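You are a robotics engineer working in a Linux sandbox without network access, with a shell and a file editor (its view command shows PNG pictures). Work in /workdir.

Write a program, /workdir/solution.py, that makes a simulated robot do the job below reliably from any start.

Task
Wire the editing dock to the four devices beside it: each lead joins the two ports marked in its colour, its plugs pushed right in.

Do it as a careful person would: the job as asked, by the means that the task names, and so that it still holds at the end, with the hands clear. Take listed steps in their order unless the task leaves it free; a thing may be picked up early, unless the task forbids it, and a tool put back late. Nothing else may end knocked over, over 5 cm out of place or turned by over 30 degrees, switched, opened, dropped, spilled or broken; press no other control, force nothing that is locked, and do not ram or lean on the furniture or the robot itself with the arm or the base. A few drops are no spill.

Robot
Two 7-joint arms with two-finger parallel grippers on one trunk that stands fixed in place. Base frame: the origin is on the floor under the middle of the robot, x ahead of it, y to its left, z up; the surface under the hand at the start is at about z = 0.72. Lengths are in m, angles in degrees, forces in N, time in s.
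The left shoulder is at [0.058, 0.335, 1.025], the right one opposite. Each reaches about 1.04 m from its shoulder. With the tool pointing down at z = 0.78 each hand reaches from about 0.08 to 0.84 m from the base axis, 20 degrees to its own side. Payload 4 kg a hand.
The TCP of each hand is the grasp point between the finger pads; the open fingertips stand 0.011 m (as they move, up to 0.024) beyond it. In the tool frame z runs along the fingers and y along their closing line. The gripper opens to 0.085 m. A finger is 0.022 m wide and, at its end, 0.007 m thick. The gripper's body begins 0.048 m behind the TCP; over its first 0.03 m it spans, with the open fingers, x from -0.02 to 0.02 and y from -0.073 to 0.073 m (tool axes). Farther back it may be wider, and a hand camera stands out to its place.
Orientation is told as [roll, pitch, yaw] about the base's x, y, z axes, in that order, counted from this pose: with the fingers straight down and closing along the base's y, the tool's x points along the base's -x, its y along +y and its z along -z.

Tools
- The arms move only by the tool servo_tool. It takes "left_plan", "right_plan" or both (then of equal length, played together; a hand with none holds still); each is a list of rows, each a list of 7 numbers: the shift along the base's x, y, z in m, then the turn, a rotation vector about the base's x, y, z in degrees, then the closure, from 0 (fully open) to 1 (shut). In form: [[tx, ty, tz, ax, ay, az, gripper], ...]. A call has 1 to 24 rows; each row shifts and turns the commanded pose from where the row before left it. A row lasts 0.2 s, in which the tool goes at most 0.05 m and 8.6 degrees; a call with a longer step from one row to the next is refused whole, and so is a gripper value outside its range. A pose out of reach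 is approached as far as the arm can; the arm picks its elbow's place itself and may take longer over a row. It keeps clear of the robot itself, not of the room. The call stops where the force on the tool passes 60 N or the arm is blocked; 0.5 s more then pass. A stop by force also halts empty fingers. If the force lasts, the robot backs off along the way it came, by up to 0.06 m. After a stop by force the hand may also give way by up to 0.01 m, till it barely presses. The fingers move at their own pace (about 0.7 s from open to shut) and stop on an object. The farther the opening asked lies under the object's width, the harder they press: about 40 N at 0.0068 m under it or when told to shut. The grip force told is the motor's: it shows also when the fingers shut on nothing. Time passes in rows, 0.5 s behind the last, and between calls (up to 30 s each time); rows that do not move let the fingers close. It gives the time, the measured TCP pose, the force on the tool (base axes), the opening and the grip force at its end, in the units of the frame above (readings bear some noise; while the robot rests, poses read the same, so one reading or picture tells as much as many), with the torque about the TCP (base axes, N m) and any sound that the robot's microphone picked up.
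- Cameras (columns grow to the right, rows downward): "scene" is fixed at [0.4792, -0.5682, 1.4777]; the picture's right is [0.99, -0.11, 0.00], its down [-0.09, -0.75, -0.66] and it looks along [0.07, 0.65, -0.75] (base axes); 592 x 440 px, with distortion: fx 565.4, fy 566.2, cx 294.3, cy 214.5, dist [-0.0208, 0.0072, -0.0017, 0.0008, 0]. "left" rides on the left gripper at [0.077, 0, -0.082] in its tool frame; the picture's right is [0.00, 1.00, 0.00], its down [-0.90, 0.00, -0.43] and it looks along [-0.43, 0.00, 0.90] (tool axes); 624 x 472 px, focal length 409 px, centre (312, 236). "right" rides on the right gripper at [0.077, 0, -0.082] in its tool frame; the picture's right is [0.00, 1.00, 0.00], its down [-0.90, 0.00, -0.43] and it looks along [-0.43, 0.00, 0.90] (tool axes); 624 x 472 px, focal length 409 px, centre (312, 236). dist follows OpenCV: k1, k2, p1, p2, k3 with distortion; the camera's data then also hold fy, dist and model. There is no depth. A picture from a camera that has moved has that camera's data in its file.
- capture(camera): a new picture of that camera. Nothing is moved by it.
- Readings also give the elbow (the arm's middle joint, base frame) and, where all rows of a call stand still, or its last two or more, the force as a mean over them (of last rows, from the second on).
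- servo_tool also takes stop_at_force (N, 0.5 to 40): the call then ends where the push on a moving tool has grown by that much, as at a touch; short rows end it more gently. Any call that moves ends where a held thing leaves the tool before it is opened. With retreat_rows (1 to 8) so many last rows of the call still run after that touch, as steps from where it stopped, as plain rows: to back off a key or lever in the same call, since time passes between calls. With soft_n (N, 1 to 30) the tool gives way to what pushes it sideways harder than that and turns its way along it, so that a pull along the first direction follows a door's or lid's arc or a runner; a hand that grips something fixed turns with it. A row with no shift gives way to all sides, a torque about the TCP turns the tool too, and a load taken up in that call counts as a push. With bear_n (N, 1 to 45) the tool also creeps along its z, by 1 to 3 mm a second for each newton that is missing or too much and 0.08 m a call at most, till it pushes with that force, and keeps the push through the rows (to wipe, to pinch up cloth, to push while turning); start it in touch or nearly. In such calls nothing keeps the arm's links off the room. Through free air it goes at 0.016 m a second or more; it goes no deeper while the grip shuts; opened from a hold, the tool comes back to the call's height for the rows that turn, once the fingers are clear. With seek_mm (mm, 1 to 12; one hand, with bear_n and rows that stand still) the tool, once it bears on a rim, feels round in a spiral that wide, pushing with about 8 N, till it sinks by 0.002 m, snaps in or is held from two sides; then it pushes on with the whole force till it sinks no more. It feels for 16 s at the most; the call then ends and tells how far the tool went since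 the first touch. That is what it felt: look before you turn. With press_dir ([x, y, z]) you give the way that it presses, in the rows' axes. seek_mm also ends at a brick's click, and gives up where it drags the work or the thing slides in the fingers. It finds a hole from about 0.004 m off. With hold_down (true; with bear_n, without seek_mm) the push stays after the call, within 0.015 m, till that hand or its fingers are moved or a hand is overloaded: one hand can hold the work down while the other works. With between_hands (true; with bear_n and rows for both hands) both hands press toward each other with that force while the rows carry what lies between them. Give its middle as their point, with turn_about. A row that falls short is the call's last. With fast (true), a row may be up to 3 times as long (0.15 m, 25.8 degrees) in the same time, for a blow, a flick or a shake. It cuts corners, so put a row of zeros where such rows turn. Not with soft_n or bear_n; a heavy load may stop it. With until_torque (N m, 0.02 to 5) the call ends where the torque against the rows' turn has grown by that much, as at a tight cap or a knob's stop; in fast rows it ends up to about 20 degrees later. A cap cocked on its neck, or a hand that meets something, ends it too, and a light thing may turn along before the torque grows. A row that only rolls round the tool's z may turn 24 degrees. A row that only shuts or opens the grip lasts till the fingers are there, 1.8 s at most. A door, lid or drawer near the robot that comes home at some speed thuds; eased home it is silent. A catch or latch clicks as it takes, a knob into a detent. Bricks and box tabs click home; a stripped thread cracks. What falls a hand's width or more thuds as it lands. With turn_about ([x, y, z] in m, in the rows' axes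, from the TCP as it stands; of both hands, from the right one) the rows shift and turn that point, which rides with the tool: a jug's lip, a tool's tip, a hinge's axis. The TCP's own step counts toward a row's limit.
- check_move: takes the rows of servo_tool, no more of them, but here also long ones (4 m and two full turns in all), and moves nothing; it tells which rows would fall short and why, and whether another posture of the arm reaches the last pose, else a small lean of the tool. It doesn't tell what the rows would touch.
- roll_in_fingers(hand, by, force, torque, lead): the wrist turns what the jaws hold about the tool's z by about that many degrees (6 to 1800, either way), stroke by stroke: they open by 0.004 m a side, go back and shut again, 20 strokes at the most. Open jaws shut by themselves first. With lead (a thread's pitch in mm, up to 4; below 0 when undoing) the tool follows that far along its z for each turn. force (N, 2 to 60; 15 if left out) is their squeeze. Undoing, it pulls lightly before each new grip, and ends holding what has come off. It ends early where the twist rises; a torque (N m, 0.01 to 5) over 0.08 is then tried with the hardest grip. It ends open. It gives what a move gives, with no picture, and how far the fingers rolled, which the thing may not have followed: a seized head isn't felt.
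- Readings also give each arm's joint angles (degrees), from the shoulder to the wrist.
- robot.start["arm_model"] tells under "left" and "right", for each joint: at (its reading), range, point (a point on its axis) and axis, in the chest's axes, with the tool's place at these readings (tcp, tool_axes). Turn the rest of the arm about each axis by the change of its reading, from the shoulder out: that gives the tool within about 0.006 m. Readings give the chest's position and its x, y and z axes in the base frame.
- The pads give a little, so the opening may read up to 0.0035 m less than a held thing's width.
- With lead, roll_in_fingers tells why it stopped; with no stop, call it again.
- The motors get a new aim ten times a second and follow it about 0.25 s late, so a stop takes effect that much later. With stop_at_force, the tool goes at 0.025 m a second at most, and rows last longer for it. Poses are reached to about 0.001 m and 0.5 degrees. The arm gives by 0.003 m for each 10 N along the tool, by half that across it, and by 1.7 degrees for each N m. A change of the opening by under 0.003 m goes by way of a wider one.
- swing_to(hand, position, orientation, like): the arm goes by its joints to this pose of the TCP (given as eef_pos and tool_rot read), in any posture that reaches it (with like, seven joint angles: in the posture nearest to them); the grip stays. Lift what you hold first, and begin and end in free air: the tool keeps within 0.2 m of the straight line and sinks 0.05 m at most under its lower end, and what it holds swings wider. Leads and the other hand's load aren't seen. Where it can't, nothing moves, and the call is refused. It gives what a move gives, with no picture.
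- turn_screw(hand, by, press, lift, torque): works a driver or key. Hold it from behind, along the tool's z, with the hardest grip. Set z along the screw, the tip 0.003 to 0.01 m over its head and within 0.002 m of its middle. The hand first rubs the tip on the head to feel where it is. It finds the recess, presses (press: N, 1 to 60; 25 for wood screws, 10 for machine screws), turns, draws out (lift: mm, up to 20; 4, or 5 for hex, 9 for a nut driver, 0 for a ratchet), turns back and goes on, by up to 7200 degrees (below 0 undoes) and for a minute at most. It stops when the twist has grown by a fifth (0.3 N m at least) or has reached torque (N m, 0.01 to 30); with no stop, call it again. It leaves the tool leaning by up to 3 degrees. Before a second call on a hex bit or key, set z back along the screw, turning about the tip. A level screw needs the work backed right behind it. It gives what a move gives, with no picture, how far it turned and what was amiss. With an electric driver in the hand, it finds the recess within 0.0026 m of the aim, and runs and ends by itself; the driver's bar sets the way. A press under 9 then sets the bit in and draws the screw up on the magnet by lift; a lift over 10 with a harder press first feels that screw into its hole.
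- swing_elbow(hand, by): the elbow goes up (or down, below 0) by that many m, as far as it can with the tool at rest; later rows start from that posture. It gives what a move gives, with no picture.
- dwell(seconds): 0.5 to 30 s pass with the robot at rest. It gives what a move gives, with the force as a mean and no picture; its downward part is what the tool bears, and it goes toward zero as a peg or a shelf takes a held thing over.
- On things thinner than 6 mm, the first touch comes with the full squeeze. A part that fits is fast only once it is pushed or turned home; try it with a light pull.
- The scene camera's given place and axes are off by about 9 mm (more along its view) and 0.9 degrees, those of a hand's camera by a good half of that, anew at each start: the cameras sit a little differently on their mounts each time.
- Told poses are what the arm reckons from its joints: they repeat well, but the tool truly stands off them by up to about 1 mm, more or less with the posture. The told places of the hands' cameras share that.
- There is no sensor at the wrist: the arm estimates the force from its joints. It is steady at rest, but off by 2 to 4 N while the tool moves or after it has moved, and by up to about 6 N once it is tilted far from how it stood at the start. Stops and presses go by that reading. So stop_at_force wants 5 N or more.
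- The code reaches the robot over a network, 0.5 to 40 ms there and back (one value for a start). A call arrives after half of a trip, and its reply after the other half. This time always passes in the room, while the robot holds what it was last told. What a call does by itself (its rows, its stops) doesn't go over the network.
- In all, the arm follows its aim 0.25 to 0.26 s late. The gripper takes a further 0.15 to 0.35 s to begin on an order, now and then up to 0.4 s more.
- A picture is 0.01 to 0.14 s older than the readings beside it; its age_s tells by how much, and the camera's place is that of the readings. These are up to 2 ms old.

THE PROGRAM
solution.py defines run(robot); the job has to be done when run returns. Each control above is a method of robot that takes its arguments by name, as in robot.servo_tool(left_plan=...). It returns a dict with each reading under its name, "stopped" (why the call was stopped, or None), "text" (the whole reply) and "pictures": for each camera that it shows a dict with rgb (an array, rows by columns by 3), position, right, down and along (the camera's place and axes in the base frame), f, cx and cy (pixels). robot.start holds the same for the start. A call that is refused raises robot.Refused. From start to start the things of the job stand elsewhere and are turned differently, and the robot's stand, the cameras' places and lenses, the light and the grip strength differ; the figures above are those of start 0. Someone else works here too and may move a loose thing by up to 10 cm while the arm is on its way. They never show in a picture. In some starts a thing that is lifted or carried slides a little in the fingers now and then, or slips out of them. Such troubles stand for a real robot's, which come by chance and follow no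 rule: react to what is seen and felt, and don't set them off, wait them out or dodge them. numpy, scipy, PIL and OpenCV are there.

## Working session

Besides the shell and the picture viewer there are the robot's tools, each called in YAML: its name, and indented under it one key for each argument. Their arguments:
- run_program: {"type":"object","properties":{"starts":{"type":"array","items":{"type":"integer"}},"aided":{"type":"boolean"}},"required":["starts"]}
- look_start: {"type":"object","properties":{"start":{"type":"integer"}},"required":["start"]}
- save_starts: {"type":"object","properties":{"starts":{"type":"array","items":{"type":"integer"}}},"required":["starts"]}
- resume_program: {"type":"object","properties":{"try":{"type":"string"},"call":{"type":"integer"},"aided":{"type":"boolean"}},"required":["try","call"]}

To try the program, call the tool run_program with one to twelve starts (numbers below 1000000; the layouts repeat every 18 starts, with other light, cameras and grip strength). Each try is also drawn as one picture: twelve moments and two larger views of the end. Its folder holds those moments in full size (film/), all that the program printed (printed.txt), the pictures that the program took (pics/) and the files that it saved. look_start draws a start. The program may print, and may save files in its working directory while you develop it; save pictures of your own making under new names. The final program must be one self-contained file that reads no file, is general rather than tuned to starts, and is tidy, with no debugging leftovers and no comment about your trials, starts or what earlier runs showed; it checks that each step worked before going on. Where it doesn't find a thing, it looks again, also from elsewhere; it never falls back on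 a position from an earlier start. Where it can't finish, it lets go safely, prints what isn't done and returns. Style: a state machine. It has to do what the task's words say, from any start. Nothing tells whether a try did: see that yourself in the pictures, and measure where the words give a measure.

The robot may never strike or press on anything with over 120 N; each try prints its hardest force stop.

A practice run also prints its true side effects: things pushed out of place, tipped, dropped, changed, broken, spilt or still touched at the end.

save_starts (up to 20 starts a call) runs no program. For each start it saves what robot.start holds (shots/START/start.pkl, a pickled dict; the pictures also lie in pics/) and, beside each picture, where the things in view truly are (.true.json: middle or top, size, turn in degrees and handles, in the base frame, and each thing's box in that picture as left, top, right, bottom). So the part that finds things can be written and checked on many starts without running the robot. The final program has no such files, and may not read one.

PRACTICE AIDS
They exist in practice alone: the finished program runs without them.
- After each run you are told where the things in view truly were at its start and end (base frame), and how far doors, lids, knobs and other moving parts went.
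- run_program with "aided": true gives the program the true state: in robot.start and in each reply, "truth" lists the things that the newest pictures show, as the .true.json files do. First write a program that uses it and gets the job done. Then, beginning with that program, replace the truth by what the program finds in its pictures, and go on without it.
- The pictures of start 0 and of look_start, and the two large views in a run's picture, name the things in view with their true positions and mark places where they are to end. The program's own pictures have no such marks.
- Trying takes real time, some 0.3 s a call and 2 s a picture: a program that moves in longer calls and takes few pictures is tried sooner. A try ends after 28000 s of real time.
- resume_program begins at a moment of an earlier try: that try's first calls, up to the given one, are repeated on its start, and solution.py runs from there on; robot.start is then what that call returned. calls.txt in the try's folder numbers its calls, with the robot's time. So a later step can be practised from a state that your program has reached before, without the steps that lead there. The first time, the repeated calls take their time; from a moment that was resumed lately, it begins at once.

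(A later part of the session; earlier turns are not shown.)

View /workdir/runs/058_start8107/film.png

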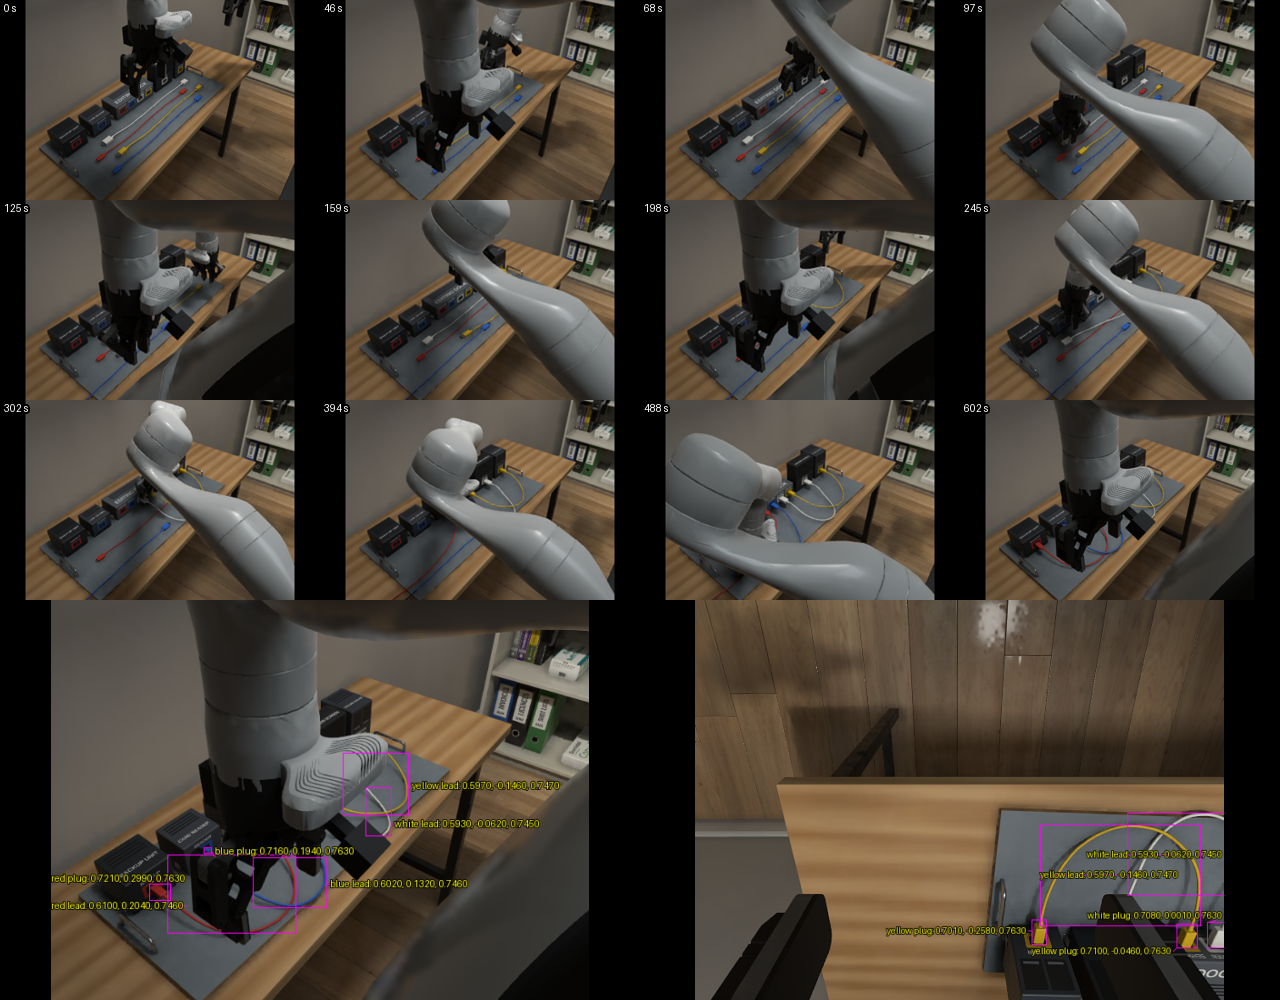

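```bash
cd /workdir && ls && cat dev/build.sh && wc -l src/*.py && diff -r src dev/src_057 && echo same
```

```text
__pycache__
dev
pics
runs
shots
solution.py
src
start0
view
#!/bin/bash
# build.sh final | build.sh [state.pkl|-] [stop step]
cd /workdir
if [ "$1" = final ]; then cat src/[a-y]_*.py > solution.py; else cat src/[a-z]_*.py > solution.py
  if [ -f "$1" ]; then echo "import base64; _RESUME=pickle.loads(base64.b64decode('$(base64 -w0 $1)'))" >> solution.py; fi
  if [ -n "$2" ]; then echo "_STOP=$2" >> solution.py; fi
fi
python -m py_compile solution.py; python -m pyflakes solution.py 2>/dev/null | grep -v redefinition
  109 src/a_model.py
  104 src/b_view.py
  122 src/c_board.py
  252 src/d_plug.py
  196 src/e_arm.py
   91 src/f_grasp.py
  521 src/g_job.py
   89 src/z_dev.py
 1484 total
same
```

```bash
cd /workdir && bash dev/build.sh final; cmp solution.py dev/final_057.py; sed -n 1,420p solution.py
```

```text
"""Wire the editing dock to its four devices, one plug at a time.

Frames (x forward, y left, z up):
  board  on the board's top, under the middle of the dock's face; x points into the ports
  plug   in the middle of the plug's shoulder; x points along its tip
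  hand   between the ends of the shut fingers; z runs up them, the camera sits at -x
"""
from collections import namedtuple
from itertools import combinations, product

import cv2
import numpy as np
from scipy.ndimage import gaussian_filter1d, map_coordinates
from scipy.optimize import least_squares
from scipy.spatial.transform import Rotation

# ---------------------------------------------------------------- the equipment

Kind = namedtuple("Kind", "name length width height tip tip_width tip_height")
USB_A = Kind("USB-A", 0.030, 0.017, 0.010, 0.0095, 0.012, 0.0045)
USB_C = Kind("USB-C", 0.028, 0.014, 0.009, 0.0065, 0.0084, 0.003)
HDMI = Kind("HDMI", 0.032, 0.021, 0.011, 0.009, 0.014, 0.005)
RJ45 = Kind("RJ45", 0.028, 0.015, 0.013, 0.013, 0.0117, 0.008)
RELIEF, CABLE = 0.010, 0.004
EDGE_RADIUS = 0.002

# y is the port's place along the board, look_at where along the board its plug is looked for first.
Port = namedtuple("Port", "name colour kind y look_at")
BACKUP = Port("backup unit", "red", USB_C, 0.275, 0.33)
READER = Port("card reader", "blue", USB_C, 0.168, 0.33)
DOCK_RED = Port("dock (red)", "red", USB_A, 0.0705, 0.05)
DOCK_BLUE = Port("dock (blue)", "blue", USB_A, 0.0235, 0.05)
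DOCK_WHITE = Port("dock (white)", "white", HDMI, -0.0235, 0.19)
DOCK_YELLOW = Port("dock (yellow)", "yellow", RJ45, -0.0705, 0.05)
SCREEN = Port("preview screen", "white", HDMI, -0.1725, -0.19)
SERVER = Port("picture server", "yellow", RJ45, -0.283, -0.19)
PORTS = (BACKUP, READER, DOCK_RED, DOCK_BLUE, DOCK_WHITE, DOCK_YELLOW, SCREEN, SERVER)
COLOURS = ("red", "blue", "yellow", "white")

# The order winds no lead round another and keeps all of them over the table. For that, the blue and
# the red lead are drawn aside, till their dock plugs lie in their own half of the board.
BLUE_ASIDE = Port("place aside (blue)", "blue", USB_C, 0.47, 0.19)
RED_ASIDE = Port("place aside (red)", "red", USB_C, 0.48, 0.19)
STEPS = (BLUE_ASIDE, SERVER, DOCK_YELLOW, SCREEN, DOCK_WHITE, RED_ASIDE, DOCK_RED, DOCK_BLUE, READER, BACKUP)
PORT_HEIGHT = 0.032
RING_OUTER, RING_INNER = (0.036, 0.026), (0.023, 0.015)

# Devices and carrying handles in the board frame, from and to along x, y and z.
FIXTURES = [
    (0.0, 0.09, 0.235, 0.315, 0, 0.076),
    (0.0, 0.09, 0.130, 0.207, 0, 0.063),
    (0.0, 0.10, -0.100, 0.100, 0, 0.060),
    (0.0, 0.07, -0.235, -0.110, 0, 0.125),
    (0.0, 0.10, -0.323, -0.243, 0, 0.110),
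    (-0.09, 0.01, 0.330, 0.340, 0, 0.040),
    (-0.09, 0.01, -0.340, -0.330, 0, 0.040),
]
BOARD_HEIGHT = 0.731
# The board's front edge and side edges, and the level of the table round it.
FRONT, SIDE, TABLE = -0.19, 0.35, -0.011


# ---------------------------------------------------------------- geometry

def frame(position=(0, 0, 0), heading=0.0, pitch=0.0, roll=0.0):
    """A pose as a 4x4 matrix. Angles are in degrees, and pitch raises the nose."""
    pose = np.eye(4)
    pose[:3, :3] = Rotation.from_euler("ZYX", [heading, -pitch, roll], degrees=True).as_matrix()
    pose[:3, 3] = position
    return pose


def angles(pose):
    """Heading, pitch and roll of a pose."""
    return Rotation.from_matrix(pose[:3, :3]).as_euler("ZYX", degrees=True) * [1, -1, 1]


def nudge(vector):
    """The pose of a small shift and rotation vector (radians)."""
    pose = np.eye(4)
    pose[:3, :3] = Rotation.from_rotvec(vector[3:6]).as_matrix()
    pose[:3, 3] = vector[:3]
    return pose


def apply(pose, points):
    return np.asarray(points) @ pose[:3, :3].T + pose[:3, 3]


def unit(vectors):
    return vectors / np.linalg.norm(vectors, axis=-1, keepdims=True)


def port_frame(port):
    return frame((0, port.y, PORT_HEIGHT))


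def off_board(pose):
    """How far a pose (board frame) lies outside the board's outline, or below 0 inside it."""
    return max(FRONT - pose[0, 3], abs(pose[1, 3]) - SIDE)


def obstacles(connected=()):
    """Boxes round the fixtures, and round the plugs in these ports."""
    return np.array(FIXTURES + [(-port.kind.length - RELIEF, 0, port.y - 0.011, port.y + 0.011, 0.025, 0.039)
                                for port in connected])


inv = np.linalg.inv


# ---------------------------------------------------------------- pictures

class View:
    """A picture of a hand camera, with the camera's told pose and what is known to be wrong with it.

    errors holds the camera's shift and turn on its mount, then the offsets of the joints whose twists are given.
    """

    def __init__(self, picture, opening, twists, errors):
        self.focal = np.array([picture["f"], picture.get("fy", picture["f"])])
        self.centre = np.array([picture["cx"], picture["cy"]]) - 0.5
        rgb = picture["rgb"]
        if picture.get("dist") is not None:
            lens = np.array([[self.focal[0], 0, self.centre[0]], [0, self.focal[1], self.centre[1]], [0, 0, 1]])
            rgb = cv2.undistort(rgb, lens, np.array(picture["dist"], float))
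        self.rgb = rgb.astype(np.float32)
        axes = np.array([picture["right"], picture["down"], picture["along"]]).T
        self.told = np.eye(4)
        self.told[:3, :3] = Rotation.from_matrix(axes).as_matrix()
        self.told[:3, 3] = picture["position"]
        self.opening, self.twists, self.errors = opening, twists, errors
        self.pose = self.corrected(errors)
        self.channels = {}

    def corrected(self, errors):
        return nudge(errors[6:] @ self.twists) @ self.told @ nudge(errors[:6])

    def project(self, points, pose=None):
        """Pixels of points given in the base frame."""
        pose = self.pose if pose is None else pose
        local = (np.asarray(points) - pose[:3, 3]) @ pose[:3, :3]
        return local[..., :2] / np.maximum(local[..., 2:], 1e-3) * self.focal + self.centre

    def on_plane(self, pixels, height):
        """Where the rays through these pixels meet a level plane."""
        rays = np.c_[(pixels - self.centre) / self.focal, np.ones(len(pixels))] @ self.pose[:3, :3].T
        return self.pose[:3, 3] + rays * (height - self.pose[2, 3]) / np.minimum(rays[:, 2:], -1e-3)

    def inside(self, pixels, margin=4):
        size = np.array(self.rgb.shape[1::-1])
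        return ((pixels >= margin) & (pixels < size - margin)).all(-1)

    def shows(self, pixels):
        """Which pixels lie in the picture and are not hidden by the fingers."""
        across, down = np.moveaxis((pixels - self.centre) / self.focal, -1, 0)
        inner = self.opening / 2 / 0.135 - 0.02
        outer = self.opening / 2 / 0.10 + 0.16 + 1.8 * np.maximum(down - 0.27, 0)
        hidden = (down > 0.07 + self.opening) & (abs(across) > inner) & (abs(across) < outer)
        return self.inside(pixels) & ~hidden

    def channel(self, colour):
        """An image that is bright where the picture has this colour."""
        if colour not in self.channels:
            red, green, blue = cv2.split(self.rgb)
            self.channels[colour] = {"red": red - green, "blue": blue - red, "yellow": green - blue,
                                     "white": (red + green + blue) / 3}[colour]
        return self.channels[colour]


def tint(rgb, colour):
    """How surely each pixel is red, blue or yellow, from 0 to 1, whatever its brightness."""
    red, green, blue = cv2.split(np.log(cv2.GaussianBlur(rgb, (0, 0), 0.7) + 6))
    if colour == "red":
        level = np.minimum(red - green - 0.55, (red - green) - (green - blue) - 0.25)
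    elif colour == "blue":
        level = blue - red - 0.48
    else:
        level = np.minimum(green - blue - 0.72, (green - blue) - (red - green) - 0.45)
    return np.clip(0.5 + level / 0.3, 0, 1)


def disc(width):
    return cv2.getStructuringElement(cv2.MORPH_ELLIPSE, (width, width))


def sample(image, pixels):
    return map_coordinates(image, [pixels[..., 1], pixels[..., 0]], order=1, mode="nearest")


def image_normals(view, points, along, outward):
    """Pixels of points on edges, and the edges' outward normals in the picture."""
    pixels = view.project(points)
    tangent = unit(view.project(points + 1e-3 * along) - pixels)
    normals = np.stack([-tangent[:, 1], tangent[:, 0]], 1)
    side = ((view.project(points + 1e-3 * outward) - pixels) * normals).sum(1)
    return pixels, normals * np.where(side < 0, -1, 1)[:, None]


def slopes(image, pixels, normals, offsets):
    """How steeply the image falls along each normal, at half-pixel offsets from each pixel."""
    tangents = np.stack([-normals[:, 1], normals[:, 0]], 1)
    line = pixels[:, None] + offsets[None, :, None] * normals[:, None]
    profile = np.mean([sample(image, line + k * tangents[:, None]) for k in (-1, 0, 1)], 0)
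    return -2 * gaussian_filter1d(profile, 1.6, axis=1, order=1)


def peaks(values, offsets):
    """Place and height of each row's highest value, between the samples."""
    k = np.clip(values.argmax(1), 1, len(offsets) - 2)
    before, top, after = (values[np.arange(len(values)), k + step] for step in (-1, 0, 1))
    fraction = np.clip(0.5 * (before - after) / np.minimum(before - 2 * top + after, -1e-9), -1, 1)
    return offsets[k] + fraction * (offsets[1] - offsets[0]), top


# ---------------------------------------------------------------- finding the board by its port marks

def ring_outline():
    """Points on the edges of a port's coloured ring, and their directions away from the colour."""
    points, outward = [], []
    for (width, height), sign in ((RING_OUTER, 1), (RING_INNER, -1)):
        for side, part in product((-1, 1), np.linspace(-0.6, 0.6, 5)):
            points += [(0, side * width / 2, part * height / 2), (0, part * width / 2, side * height / 2)]
            outward += [(0, side * sign, 0), (0, 0, side * sign)]
    return np.array(points), np.array(outward, float)


RING_POINTS, RING_OUTWARD = ring_outline()
Sighting = namedtuple("Sighting", "view port points pixels normals")
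USUAL_ERRORS = np.r_[[0.006] * 3, np.radians([0.6] * 3 + [0.05] * 5)]


def colour_spots(view, height):
    """Colour and level place of the patches that are about as large as a port's ring, with or without its plug."""
    spots = []
    for colour in ("red", "blue", "yellow"):
        mask = (tint(view.rgb, colour) > 0.5).astype(np.uint8)
        for contour in cv2.findContours(mask, cv2.RETR_LIST, cv2.CHAIN_APPROX_SIMPLE)[0]:
            if cv2.contourArea(contour) < 4000:
                cv2.fillPoly(mask, [contour], 1)
        mask = cv2.morphologyEx(mask, cv2.MORPH_OPEN, disc(9))
        _, _, stats, centres = cv2.connectedComponentsWithStats(mask)
        for (_, _, width, rows, _), place in zip(stats[1:], view.on_plane(centres[1:], height)):
            if 0.02 < max(width, rows) / view.focal[0] * np.linalg.norm(place - view.pose[:3, 3]) < 0.075:
                spots.append((colour, place[:2]))
    return spots


def spot_board(view, height):
    """A rough board pose from the pattern of the coloured rings, or None."""
    spots = colour_spots(view, height + PORT_HEIGHT)
    pairs = [(port, place) for port in PORTS for colour, place in spots if colour == port.colour]
    guesses = []
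    for (port_a, a), (port_b, b) in combinations(pairs, 2):
        span = port_b.y - port_a.y
        if span == 0 or abs(np.linalg.norm(b - a) - abs(span)) > 0.008 + 0.08 * abs(span):
            continue
        left = (b - a) / span
        facing = (a - view.pose[:2, 3]) @ [left[1], -left[0]] > 0
        agreeing = {port: place for port, place in pairs
                    if np.linalg.norm(a + (port.y - port_a.y) * left - place) < 0.018}
        if facing and len(agreeing) >= 3:
            guesses.append(agreeing)
    best, most = None, 4.9
    for guess in sorted(guesses, key=len, reverse=True)[:12]:
        left, origin = np.polyfit([port.y for port in guess], list(guess.values()), 1)
        board = frame((*origin, height), np.degrees(np.arctan2(-left[0], left[1])))
        votes = 1.5 * len(guess) + 0.5 * sum(sight_ring(view, board, port, 0.018) is not None for port in PORTS)
        if votes > most:
            best, most = board, votes
    return best


def ring_edges(view, board, port):
    """Points (board frame) on the edges of a port's ring, with their pixels and normals in a view."""
    points, outward = apply(port_frame(port), RING_POINTS), RING_OUTWARD @ board[:3, :3].T
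    return points, *image_normals(view, apply(board, points), np.cross(outward, board[:3, 0]), outward)


def ring_in_place(view, board, port):
    """Whether a port's ring, though partly behind the fingers, shows where the board's pose puts it."""
    _, pixels, normals = ring_edges(view, board, port)
    offsets = np.arange(-4, 4.1, 0.5)
    distance, strength = peaks(slopes(view.channel(port.colour), pixels, normals, offsets), offsets)
    found, upright = (abs(distance) < 3) & (strength > 2.5), RING_OUTWARD[:, 1] != 0
    return found[upright].mean() > 0.2 and found[~upright].mean() > 0.55


def sight_ring(view, board, port, slack):
    """The edges of one port's ring, looked for within slack of where the board's pose puts it."""
    points, pixels, normals = ring_edges(view, board, port)
    if view.shows(pixels).mean() < 0.7:
        return None
    image = view.channel(port.colour)
    radius = int(slack * view.focal[0] / np.linalg.norm(apply(board, points[0]) - view.pose[:3, 3])) + 1
    shifts = np.mgrid[-radius:radius + 1, -radius:radius + 1].reshape(2, -1).T[:, None]
    contrast = sample(image, pixels + shifts - 1.5 * normals) - sample(image, pixels + shifts + 1.5 * normals)
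    pixels = pixels + shifts[np.clip(contrast, -20, 20).mean(1).argmax()]
    offsets = np.arange(-2.5, 2.6, 0.5)
    distance, strength = peaks(slopes(image, pixels, normals, offsets), offsets)
    good = view.shows(pixels) & (abs(distance) < 1.9) & (strength > max(2.5, 0.3 * np.median(strength)))
    if good.mean() < 0.5:
        return None
    return Sighting(view, port, points[good], (pixels + distance[:, None] * normals)[good], normals[good])


def fit_board(views, board, slack, calibrate=False, height_slack=1e-5):
    """Fit the board's pose, and if asked the errors of the camera and the joints, to the rings in these views.

    Returns the pose, the errors and the sightings that agree with them.
    """
    errors, agreeing = views[0].errors, []
    spread = np.r_[0.05, 0.05, height_slack, 0.1, USUAL_ERRORS] if calibrate else np.r_[slack, slack, height_slack, slack]
    for reach in (slack, 0.002):
        sightings = [sight_ring(view, board, port, reach) for view in views for port in PORTS]
        sightings = [sighting for sighting in sightings if sighting]
        if not sightings:
            return board, errors, []

        def solution(steps):
            change = steps * spread
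            return board @ nudge([*change[:3], 0, 0, change[3]]), change[4:] if calibrate else errors

        def misses(steps):
            pose, trial = solution(steps)
            cameras = {view: view.corrected(trial) for view in views}
            return [((s.view.project(apply(pose, s.points), cameras[s.view]) - s.pixels) * s.normals).sum(1)
                    for s in sightings]

        steps = least_squares(lambda x: np.concatenate(misses(x) + [x]), np.zeros(len(spread)), loss="soft_l1").x
        agreeing = [s for s, miss in zip(sightings, misses(steps)) if np.median(abs(miss)) < 1.2]
        board, errors = solution(steps)
        for view in views:
            view.errors, view.pose = errors, view.corrected(errors)
    return board, errors, agreeing


# ---------------------------------------------------------------- finding plugs and cables

class Plan:
    """A view redrawn as a plan of a part of the board, one millimetre to the pixel."""

    STEP = 0.001

    def __init__(self, view, board, height, centre, reach, boxes):
        self.corner = np.asarray(centre[:2]) - reach
        self.board, self.height = board, height
        count = int(2 * reach / self.STEP)
        grid = np.mgrid[:count, :count].transpose(1, 2, 0) * self.STEP + self.corner
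        pixels = view.project(apply(board, np.dstack([grid, np.full((count, count), height)])))
        hidden = np.zeros(view.rgb.shape[:2], np.uint8)
        for box in boxes.reshape(-1, 3, 2):
            corners = view.project(apply(board, list(product(*box))))
            cv2.fillConvexPoly(hidden, cv2.convexHull(np.clip(corners, -5000, 5000).astype(np.int32)), 1)
        self.valid = view.shows(pixels) & (sample(hidden, pixels) == 0) & (grid[..., 0] < 0)
        self.rgb = cv2.remap(view.rgb, pixels.astype(np.float32), None, cv2.INTER_LINEAR)

    def mask(self, colour):
        """How surely each pixel shows a lead of this colour, from 0 to 1."""
        if not self.valid.any():
            return np.zeros(self.valid.shape, np.float32)
        if colour != "white":
            return (tint(self.rgb, colour) * self.valid).astype(np.float32)
        palest = self.rgb.min(2)
        filled = np.where(self.valid, palest, np.median(palest[self.valid]))
        ground = cv2.medianBlur(filled.astype(np.uint8), 55)
        neutral = palest > 0.68 * self.rgb.max(2)
        return np.clip((palest / (ground + 3.0) - 1.2) / 0.3, 0, 1).astype(np.float32) * (neutral & self.valid)

    def bridged(self, colour):
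        """The colour's mask, carried on under the cables that cross it."""
        mask = self.mask(colour)
        others = np.max([self.mask(other) for other in COLOURS if other != colour], 0)
        covered = cv2.dilate(others, disc(5))
        return np.maximum(mask, np.minimum(cv2.morphologyEx(mask, cv2.MORPH_CLOSE, disc(13)), covered))

    def at(self, image, points):
        """The image's values at points given in the base frame."""
        cells = (apply(inv(self.board), points)[..., :2] - self.corner) / self.STEP
        return sample(image, cells[..., ::-1]) * ((cells >= 0) & (cells < len(image))).all(-1)

    def pose(self, cell, heading):
        return self.board @ frame((*(self.corner + np.array(cell) * self.STEP), self.height), heading)


def plug_stencil(kind, heading):
    """Weights that add up to about 1 over a plug's mask: body and cable sleeve for, surroundings against."""
    x, y = np.mgrid[-32:33, -32:33] * Plan.STEP
    cos, sin = np.cos(np.radians(heading)), np.sin(np.radians(heading))
    along, across = x * cos + y * sin, abs(y * cos - x * sin)
    front, side = kind.length / 2, kind.width / 2
    body = (abs(along) < front - 0.001) & (across < side - 0.001)
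    sleeve = (along < -front - 0.002) & (along > -front - 0.016) & (across < 0.002)
    flanks = (abs(along) < front + 0.008) & (across > side + 0.003) & (across < side + 0.008)
    shoulders = (abs(along) > front + 0.004) & (abs(along) < front + 0.009) & (across > 0.0055) & (across < side + 0.003)
    beyond = (along > front + 0.004) & (along < front + 0.016) & (across < 0.002)
    parts = ((body, 0.85), (sleeve, 0.15), (flanks, -0.6), (shoulders, -0.25), (beyond, -0.1))
    return sum(part * weight / part.sum() for part, weight in parts).astype(np.float32)


def spot_plugs(plan, colour, kind):
    """Rough poses of the plugs of this colour that lie in the plan, the surest first."""
    mask = plan.bridged(colour)
    headings = np.arange(-180, 180, 7.5)
    scores = np.array([cv2.filter2D(mask, -1, plug_stencil(kind, heading), borderType=cv2.BORDER_CONSTANT)
                       for heading in headings])
    thick = cv2.morphologyEx(mask, cv2.MORPH_OPEN, disc(9))
    best, found = scores.max(0) * (cv2.blur(thick, (15, 15)) > 0.35), []
    while best.max() > 0.45:
        cell = np.unravel_index(best.argmax(), best.shape)
        middle = plan.pose(cell, headings[scores[:, cell[0], cell[1]].argmax()])
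        found.append(middle @ frame((kind.length / 2, 0, 0)))
        cv2.circle(best, (int(cell[1]), int(cell[0])), 22, 0, -1)
    return found


def trace_cable(plan, colour, start):
    """Poses (base frame) 5 mm apart along a cable, from a pose that lies on it and points along it."""
    mask = cv2.GaussianBlur(plan.bridged(colour), (0, 0), 1.5)
    ahead = np.outer(np.arange(0.003, 0.05, 0.002), (1, 0, 0))
```

```bash
cd /workdir && sed -n 420,880p solution.py
```

```text
    ahead = np.outer(np.arange(0.003, 0.05, 0.002), (1, 0, 0))
    poses = [start]
    while len(poses) < 30:
        options = [poses[-1] @ frame(heading=turn) for turn in range(-30, 31, 3)]
        scores = [np.average(plan.at(mask, apply(option, ahead)), weights=np.exp(-ahead[:, 0] / 0.02)) for option in options]
        if max(scores) < 0.08:
            break
        poses.append(options[int(np.argmax(scores))] @ frame((0.005, 0, 0)))
    return poses


def cable_behind(plan, plug, port):
    """How much more cable shows behind a plug than before it, from 1 down to -1 for a pose that is back to front."""
    line = np.array(list(product(np.arange(0.004, 0.03, 0.001), (-0.001, 0, 0.001), [0])))
    mask = plan.bridged(port.colour)
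    return plan.at(mask, apply(plug, -line - (port.kind.length, 0, 0))).mean() - plan.at(mask, apply(plug, line)).mean()


def spot_cables(views, board, centre, own_colour, boxes):
    """Points (board frame) near a place at which the views agree in showing a cable of another colour."""
    points = []
    for height in np.arange(0.003, 0.035, 0.003):
        plans = [Plan(view, board, height, centre, 0.08, boxes) for view in views]
        seen = np.sum([plan.valid for plan in plans], 0) >= min(len(views), 2)
        for colour in set(COLOURS) - {own_colour}:
            cells = np.argwhere(seen & np.all([(plan.mask(colour) > 0.6) | ~plan.valid for plan in plans], 0))
            points.append(np.c_[plans[0].corner + cells * Plan.STEP, np.full(len(cells), height)])
    return np.vstack(points)


def box_outline(eye, middle, size, radius):
    """Points on the outline of a rounded box seen from eye, with their edge and outward directions."""
    half, rows = np.array(size) / 2 - radius, []
    for axis, signs in product(range(3), product((-1, 1), repeat=2)):
        along = np.eye(3)[axis]
        faces = np.roll(np.eye(3), -axis, 0)[1:] * np.array(signs)[:, None]
        edge = middle + faces.sum(0) * half
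        if np.prod(faces @ (eye - edge)) < 0:
            outward = unit(np.cross(along, eye - edge))
            outward *= np.sign(outward @ faces.sum(0))
            for part in np.linspace(-0.9, 0.9, 2 + int(half[axis] / 0.0009)):
                rows.append((edge + part * half * along + radius * outward, along, outward))
    return np.array(rows)


def plug_outline(view, plug, kind):
    """The outlines of a plug's body and of its metal tip, as far as this view sees them."""
    eye = apply(inv(plug), view.pose[:3, 3])
    middle, size = np.array([-kind.length / 2, 0, 0]), np.array([kind.length, kind.width, kind.height])
    body = box_outline(eye, middle, size, EDGE_RADIUS)
    sleeve = np.outer(np.linspace(-kind.length, -kind.length - RELIEF - 0.005, 12), (1, 0, 0))
    gaps = np.linalg.norm(np.cross(sleeve[:, None] - eye, unit(body[:, 0] - eye)), axis=2).min(0)
    tip = box_outline(eye, np.array([kind.tip / 2, 0, 0]), (kind.tip, kind.tip_width, kind.tip_height), 0.0004)
    rays = tip[:, None, 0] + unit(eye - tip[:, None, 0]) * np.linspace(0, 0.03, 31)[:, None]
    covered = (abs(rays - middle) < size / 2 + 0.0002).all(2).any(1)
    return body[gaps > 0.004], tip[~covered]


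class Outline:
    """One part of a plug's outline in one view, and the image in which it shows best."""

    def __init__(self, view, plug, rows, colour):
        self.view, self.points = view, rows[:, 0]
        self.image, self.signed = view.channel(colour), colour != "white"
        self.flank = (abs(rows[:, 2, 1]) > 0.7) & self.signed
        along, outward = rows[:, 1] @ plug[:3, :3].T, rows[:, 2] @ plug[:3, :3].T
        self.pixels, self.normals = image_normals(view, apply(plug, self.points), along, outward)

    def contrast(self, fall):
        return fall if self.signed else np.maximum(fall, -0.8 * fall)

    def scores(self, poses, blur):
        """For each pose, roughly how many of the points have an edge under them."""
        pixels = self.view.project(np.einsum("nij,kj->nki", poses[:, :3, :3], self.points) + poses[:, None, :3, 3])
        fall = sample(self.image, pixels - blur * self.normals) - sample(self.image, pixels + blur * self.normals)
        return np.tanh(self.contrast(fall) / 15).sum(1)

    def snap(self, reach):
        """Move the pixels onto the nearest edges in the image."""
        offsets = np.arange(-reach, reach + 0.1, 0.5)
        distance, strength = peaks(self.contrast(slopes(self.image, self.pixels, self.normals, offsets)), offsets)
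        self.found = self.view.inside(self.pixels) & (strength > 2) & (abs(distance) < reach - 0.5)
        self.pixels = self.pixels + distance[:, None] * self.normals

    def misses(self, plug, shading):
        """How far the pose puts the points from their edges. Shade makes flanks look a little narrow."""
        offset = ((self.view.project(apply(plug, self.points)) - self.pixels) * self.normals).sum(1)
        return (offset - shading * self.flank)[self.found]


def fit_plug(views, plug, colour, kind, spread):
    """Fit a plug's pose to its outline in the views.

    spread tells how far off the given pose may be: three shifts (m), then roll, pitch and heading (degrees).
    Returns the pose and the share of the body's outline that was seen where the pose puts it.
    """
    spread = np.r_[spread[:3], np.radians(spread[3:])]
    middle = frame((-kind.length / 2, 0, 0))

    def pose_of(steps):
        return plug @ middle @ nudge(steps[:6] * spread) @ inv(middle)

    def outlines(pose):
        parts = [(view, *plug_outline(view, pose, kind)) for view in views]
        return ([Outline(view, pose, body, colour) for view, body, _ in parts],
                [Outline(view, pose, tip, "white") for view, _, tip in parts if len(tip)])

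    steps, draws = np.zeros(7), np.random.default_rng(0)
    bodies, tips = outlines(plug)
    count = sum(len(body.points) for body in bodies)
    for width, blur in ((1.0, 3.0), (0.4, 2.0), (0.2, 1.5)):
        trials = np.vstack([steps, steps + width * np.c_[draws.standard_normal((500, 6)), np.zeros(500)]])
        poses = np.array([pose_of(trial) for trial in trials])
        scores = sum(part.scores(poses, blur) for part in bodies + tips) / count
        steps = trials[(scores - 0.006 * (trials ** 2).sum(1)).argmax()]

    for reach in (4, 3, 3):
        bodies, tips = outlines(pose_of(steps))
        for part in bodies + tips:
            part.snap(reach)

        def costs(trial):
            pose = pose_of(trial)
            return np.r_[np.concatenate([weight * np.arcsinh(part.misses(pose, 1.5 * trial[6]) / 0.5)
                                         for parts, weight in ((bodies, 1), (tips, 0.5)) for part in parts]), 2.5 * trial]

        steps = least_squares(costs, steps).x
    pose = pose_of(steps)
    seen = sum((abs(body.misses(pose, np.clip(1.5 * steps[6], 0, 1.2))) < 1).sum() for body in bodies)
    return pose, float(seen / sum(len(body.points) for body in bodies))


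def fit_lying_plug(view, rough, colour, kind):
    """Fit a spotted plug. One that is partly hidden is spotted a little off, so it gets further tries."""
    fits = []
    for ahead in (0, 0.004, -0.004):
        fits.append(fit_plug([view], rough @ frame((ahead, 0, 0)), colour, kind, (0.003, 0.002, 0.001, 3, 3, 6)))
        if fits[-1][1] > 0.7:
            break
    return max(fits, key=lambda fit: fit[1])


def fit_held_plug(view, plug, colour, kind):
    """Fit a plug between the fingers: where the grasp put it or, if it clearly is not there, farther off."""
    near = fit_plug([view], plug, colour, kind, (0.004, 0.0007, 0.0008, 3, 2.5, 1))
    if near[1] > 0.5:
        return near
    far = fit_plug([view], plug, colour, kind, (0.006, 0.002, 0.002, 3, 8, 2))
    return far if far[1] > near[1] + 0.2 else near


def swung_plug(view, hand, held, colour, kind):
    """The pose in the hand of a coloured plug that has clearly swung up or down between the pads, or None.

    A swing leaves the flanks where they are, so only the edges that run across the plug are looked at.
    """
    pads, swings, slides = frame((0.006, 0, 0.008)), np.arange(-20, 46, 5), np.linspace(-0.003, 0.003, 33)
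    poses, scores = [pads @ frame(pitch=swing) @ inv(pads) @ held for swing in swings], []
    for pose in poses:
        slid = np.array([hand @ frame((slide, 0, slide)) @ pose for slide in slides])
        body, tip = (rows[abs(rows[:, 1, 1]) > 0.9] for rows in plug_outline(view, hand @ pose, kind))
        rear = body[:, 0, 0] < -kind.length / 2
        edges = ((body[rear], colour, 1), (body[~rear], colour, 1), (tip[tip[:, 0, 0] > kind.tip / 2], "white", 0.6))
        score = sum(weight * Outline(view, hand @ pose, rows, shade).scores(slid, 2) / len(rows)
                    for rows, shade, weight in edges if len(rows))
        scores.append((score - 0.2 * (slides / slides[-1]) ** 2).max())
    unmoved, swung = (np.where(among, scores, -np.inf) for among in (abs(swings) <= 5, abs(swings) >= 20))
    return poses[swung.argmax()] if swung.max() > unmoved.max() + 0.25 else None


# ---------------------------------------------------------------- the arms

FINGERTIP = 0.0235
WRIST = np.array([0, 0, 0.333])
CAMERA = np.array([-0.077, 0, 0.1055])
CAMERA_AXIS = np.array([0.43, 0, -0.903])
WIDE_OPEN = 0.085
NEAREST, EASY, FARTHEST = 0.265, 0.70, 0.725
ACROSS = 0.22

# With the wrist turned over, the last joint is in mid-range and the hand can face either way along the board.
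TURNED_WRIST = [-25, 32, -62, 83, -150, -82, -40]
PLAIN_WRIST = [-25, 32, -62, 83, 30, 82, 140]


class Interrupted(Exception):
    """A move was stopped or fell short."""


class Arm:
    """One arm with its gripper and camera. Poses are those of the hand frame, as its camera tells places."""

    def __init__(self, robot, side):
        self.robot, self.side = robot, side
        self.sign = 1 if side == "left" else -1
        self.reading = robot.start
        self.model = robot.start["arm_model"][side]
        self.chest = frame(robot.start["chest position"])
        self.chest[:3, :3] = np.transpose(robot.start["chest axes"])
        self.shoulder = apply(self.chest, self.model["point"][1])
        self.closure = 0.0
        self.bias = np.zeros(3)
        self.errors = np.zeros(len(USUAL_ERRORS))
        self.board_height = None
        self.heard = ""

    @property
    def pose(self):
        roll, pitch, yaw = self.reading[self.side + "_tool_rot"]
        told = frame(self.reading[self.side + "_eef_pos"] + self.bias, yaw, -pitch, roll)
        return nudge(self.errors[6:] @ self.twists()) @ told @ frame((0, 0, -FINGERTIP))

    @property
    def opening(self):
        return self.reading[self.side + "_grip_width"]

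    def twists(self):
        """How the hand shifts and turns in the base frame, for each radian of the five middle joints."""
        turns = np.radians(np.subtract(self.reading[self.side + "_joint angles"], self.model["at"]))
        link, rows = self.chest, []
        for turn, point, axis in zip(turns, np.array(self.model["point"]), np.array(self.model["axis"])):
            link = link @ nudge([*point, *(turn * axis)]) @ frame(-point)
            along = link[:3, :3] @ axis
            rows.append([*np.cross(apply(link, point), along), *along])
        return np.array(rows[1:-1])

    def stretch(self, pose):
        """How far the wrist is from the shoulder at this pose."""
        return np.linalg.norm(apply(pose, WRIST) - self.shoulder)

    def reaches(self, pose):
        """Whether the hand gets to this pose without coming near the other arm."""
        return NEAREST - 0.012 < self.stretch(pose) < FARTHEST and self.sign * pose[1, 3] > -ACROSS

    def nearest_reachable(self, pose, lean=0):
        """The pose brought within reach: leaned away from the shoulder by up to lean degrees, then shifted level."""
        axis = unit(np.cross((0, 0, 1), apply(pose, WRIST) - self.shoulder))
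        pose = pose.copy()
        for _ in range(lean):
            if self.stretch(pose) < NEAREST:
                pose[:3, :3] = Rotation.from_rotvec(axis, degrees=True).as_matrix() @ pose[:3, :3]
        out = apply(pose, WRIST) - self.shoulder
        radius = np.sqrt(np.clip(out @ out, NEAREST ** 2, FARTHEST ** 2) - out[2] ** 2)
        return frame((*(unit(out[:2]) * radius - out[:2]), 0)) @ pose

    def look(self):
        """A picture that shows the hand at rest, however old it is."""
        self.reading = self.robot.dwell(seconds=0.5)
        picture = self.robot.capture(camera=self.side)["pictures"][self.side]
        return View(picture, self.opening, self.twists(), self.errors)

    def match_camera(self, views, poses):
        """Take over the small steady shift with which the camera tells places, from views taken at these poses.

        A camera that sits farther along its line of sight than usual is no such shift, since that turns with the hand.
        """
        gaps = np.array([view.told[:3, 3] - apply(pose, CAMERA) for view, pose in zip(views, poses)])
        sights = np.array([view.told[:3, 2] for view in views])
        turned = sights - sights.mean(0)
        farther = (turned * gaps).sum() / (turned ** 2).sum()
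        self.bias += gaps.mean(0) - (farther - np.clip(farther, -0.0008, 0.0008)) * sights.mean(0)

    def play(self, rows, **options):
        """Run rows of shift and turn with the present grip. Returns why they stopped, or None."""
        plan = [[*map(float, row), self.closure] for row in rows]
        self.reading = self.robot.servo_tool(**{self.side + "_plan": plan}, **options)
        self.heard += " ".join(line for line in self.reading["text"].split("\n") if line.startswith("heard"))
        return self.reading["stopped"]

    def move(self, *poses, step=0.045, turn=8.0, **options):
        """Go through the poses in straight lines, by at most step (m) and turn (degrees) a row."""
        rows, last = [], self.pose
        for pose in poses:
            shift = apply(pose, (0, 0, FINGERTIP)) - apply(last, (0, 0, FINGERTIP))
            twist = Rotation.from_matrix(pose[:3, :3] @ last[:3, :3].T).as_rotvec(degrees=True)
            count = int(max(np.linalg.norm(shift) / step, np.linalg.norm(twist) / turn)) + 1
            rows += [np.r_[shift, twist] / count] * count
            last = pose
        for first in range(0, len(rows), 24):
            stopped = self.play(rows[first:first + 24], **options)
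            if stopped:
                raise Interrupted(stopped)

    def settle(self, pose, step=0.01):
        """Go to a pose, and correct what the arm missed it by."""
        for _ in range(3):
            self.move(pose, step=step)
            miss = inv(pose) @ self.pose
            if np.linalg.norm(miss[:3, 3]) < 0.0009 and abs(angles(miss)).max() < 0.8:
                return
        if np.linalg.norm(miss[:3, 3]) > 0.004 or abs(angles(miss)).max() > 3:
            raise Interrupted("the pose is out of reach")

    def feel(self, pose):
        """Go gently to a pose. A touch ends the move, and is trouble unless it comes just before the end."""
        try:
            self.move(pose, step=0.005, stop_at_force=9)
        except Interrupted:
            if np.linalg.norm((pose - self.pose)[:3, 3]) > 0.003:
                raise

    def grip(self, opening):
        self.closure = float(np.clip(1 - opening / WIDE_OPEN, 0, 1))
        self.play(np.zeros((3, 6)))

    def get_ready(self):
        """Swing to the working posture in front of the shoulder."""
        place = (self.shoulder + (0.43, -0.085 * self.sign, 0.025)).tolist()
        for posture in (TURNED_WRIST, PLAIN_WRIST, TURNED_WRIST):
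            try:
                self.reading = self.robot.swing_to(hand=self.side, position=place, orientation=[0, 0, 0], like=posture)
            except self.robot.Refused:
                continue
            if posture is TURNED_WRIST and not self.reading["stopped"]:
                return

    def contorted(self):
        """Whether the shoulder or the wrist has passed its straight position and left the working posture."""
        joints = self.reading[self.side + "_joint angles"]
        return joints[1] < 0 or joints[5] > -10 or max(abs(joints[0]), abs(joints[2])) > 155

    def elbow_out(self):
        """Lower an elbow that has crept up, which keeps the shoulder and the wrist bent and so quick to turn."""
        line = unit(apply(self.pose, WRIST) - self.shoulder)
        elbow = self.reading[self.side + "_elbow"] - self.shoulder
        elbow = elbow - line * (elbow @ line)
        radius = np.linalg.norm(elbow)
        if 0.05 < self.sign * elbow @ unit(np.cross((0, 0, 1), line)) / radius < 0.55:
            drop = elbow[2] - 0.68 * radius * np.linalg.norm(line[:2])
            self.reading = self.robot.swing_elbow(hand=self.side, by=-float(drop))

    def rise(self, height):
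        """Draw the hand up along its fingers, if it is under this height."""
        pose = self.pose
        if pose[2, 3] < height - 0.003:
            self.move(pose @ frame((0, 0, (height - pose[2, 3]) / pose[2, 2])), step=0.03)

    def park(self):
        self.move(frame(self.shoulder + (0.34, 0.04 * self.sign, 0)))
        self.elbow_out()


def gripper_points(opening):
    """Points on the gripper and its camera, in the hand frame."""
    half = opening / 2
    heights = np.arange(0, 0.14, 0.005)
    widths = np.interp(heights, (0, 0.02, 0.051, 0.095, 0.11, 0.135),
                       (half + 0.008, half + 0.012, half + 0.031, max(0.067, half + 0.031), 0.067, 0.045))
    depths = np.interp(heights, (0, 0.03, 0.051, 0.1, 0.115), (0.011, 0.012, 0.02, 0.02, 0.038))
    body = [(x * depth, y * width, z) for z, width, depth in zip(heights, widths, depths)
            for x, y in product((-1, 0, 1), np.linspace(-1, 1, 9))]
    return np.vstack([body, CAMERA + list(product(np.linspace(-0.022, 0.022, 4), repeat=3))])


def clearance(hand, points, boxes):
    """The least distance from the gripper's points to the boxes' tops and sides, for a pose in the board frame."""
    x, y, z = apply(hand, points).T[..., None]
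    x0, x1, y0, y1, _, top = boxes.T
    return np.maximum.reduce([x0 - x, x - x1, y0 - y, y - y1, z - top]).min()


def aim_camera(target, distance, heading, pitch, roll):
    """The hand's pose that puts the target in the middle of its picture."""
    return frame(target, heading, pitch, roll) @ frame(-CAMERA - distance * CAMERA_AXIS)


# ---------------------------------------------------------------- planning a grasp and a way to the port

Grasp = namedtuple("Grasp", "landing beside final")
PAD_SETBACK = 0.018
FINGER_ROOM = 0.008
TILT = 15
SLAB = (FRONT + 0.003, 0.11, 0.003 - SIDE, SIDE - 0.003, TABLE, 0)


def level(pose):
    """The pose's footprint on the board."""
    return frame((pose[0, 3], pose[1, 3], 0), angles(pose)[0])


def grasp_spot(plug, kind):
    """The place under a plug where the fingertips go: on the board, on the table, or deeper where it is in the air."""
    spot = level(plug) @ frame((-PAD_SETBACK, 0, 0))
    underside = apply(plug, (-0.025, 0, 0))[2] - kind.height / 2
    floor = TABLE if underside < -0.003 and off_board(spot) > 0 else 0
    spot[2, 3] = max(underside - (0.0035 if underside > 0.012 else 0.001), floor)
    return spot


def straddle(spot, opening, aside, tilt, roll):
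    """The hand's pose beside a spot, with the lowest corner of its fingers just over the spot's height."""
    height = 0.0013 + 0.011 * abs(np.sin(np.radians(tilt))) + (opening / 2 + 0.007) * abs(np.sin(np.radians(roll)))
    return spot @ frame((0, aside, height), 0, tilt, roll)


def under_fingers(cables, hand, opening):
    """The cables' points that the fingers would meet, or get between them, on coming down to this pose."""
    x, y, _ = apply(inv(hand), cables).T
    return cables[(abs(x) < 0.015) & (abs(y) < opening / 2 + 0.01)]


def landing_places(spot, port, connected):
    """Places in line with a grasp spot, the best first: near it, and inside the same loops as its port."""
    loops = [(a.y, b.y) for a, b in combinations(connected, 2) if a.colour == b.colour]

    def inside(y):
        return np.array([(a > y) != (b > y) for a, b in loops])

    places = [spot @ frame((0.012 * step, 0, 0)) for step in (0, 1, 2, 3, -1, -2, -3, -4, -5, -6)]
    return sorted(places, key=lambda place: (inside(place[1, 3]) != inside(port.y)).sum())


def plan_grasp(spot, opening, reaches, boxes, landings=None, cables=np.zeros((0, 3)), dip=0):
    """How to bring the fingers, opened so far, to a spot (board frame), or None.

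    Where a cable runs over the spot, the fingers come down clear of it and shove it away as they slide there.
    Close to a device they come down leaning away from it, and draw the thing aside as they straighten.
    For a plug whose nose dips by so many degrees, the hand is tilted that much less.
    """
    points = gripper_points(opening)
    raised = cables[cables[:, 2] > 0.013]
    leans = [(0, 0)]
    if spot[2, 3] < -0.003:
        boxes = np.vstack([boxes, SLAB])
    else:
        leans += [(side * shift, -side * roll) for roll, shift, side in product((5, 10, 14), (0.008, 0.016, 0.024, 0.032), (1, -1))]

    def free(*poses):
        return all(reaches(pose) and clearance(pose, points, boxes) > 0.003 for pose in poses)

    postures = [(tilt, aside, roll) for tilts in ((TILT, 22, 28), (8, 1), (-8, -18))
                for (aside, roll), tilt in product(leans, np.subtract(tilts, dip))
                if free(straddle(spot, opening, aside, tilt, 0), straddle(spot, opening, 0, tilt, roll))]
    for place, (tilt, aside, roll) in product(landings or [spot], postures):
        landing = straddle(place, opening, 0, tilt, roll)
        if len(under_fingers(raised, landing, opening)) < 20 and free(landing, landing @ frame((0, 0, 0.04))):
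            poses = landing, straddle(spot, opening, 0, tilt, roll), straddle(spot, opening, aside, tilt, 0)
            # Over a cable that lies on the board, the fingertips stay a cable's thickness higher.
            trodden = sum((under_fingers(cables, pose, opening)[:, 2] < 0.007).sum() for pose in poses[:2]) > 20
            return Grasp(*(frame((0, 0, trodden * np.clip(0.003 - spot[2, 3], 0, 0.003))) @ pose for pose in poses))
    return None


def way_to_port(plug, port, connected):
    """Poses (board frame) that lead a lifted plug to its port without winding its cable round a connected lead."""
    x, y = plug[:2, 3]
    side = np.sign(y - port.y)
    if abs(y - port.y) < 0.13 or abs(port.y) > 0.1:
        # From beside the board, go round the handle.
        return [frame((min(x, -0.15), y, 0.06), angles(plug)[0])] if abs(y) > SIDE else []
    if not any(min(y, port.y) < other.y < max(y, port.y) for other in connected):
        return [frame((min(x, -0.13), y - 0.055 * side, 0.075), 45 * side)]
    # Go round the outside of the loops, which draws the cable out from under them.
    return [frame((min(x, -0.19), y - 0.03 * side, 0.05), 85 * side), frame((-0.26, (y + port.y) / 2, 0.05), 70 * side),
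            frame((-0.23, port.y + 0.03 * side, 0.065), 25 * side)]


# ---------------------------------------------------------------- the job

TRAVEL_HEIGHT = 0.145
MAX_TRIES = 8
```

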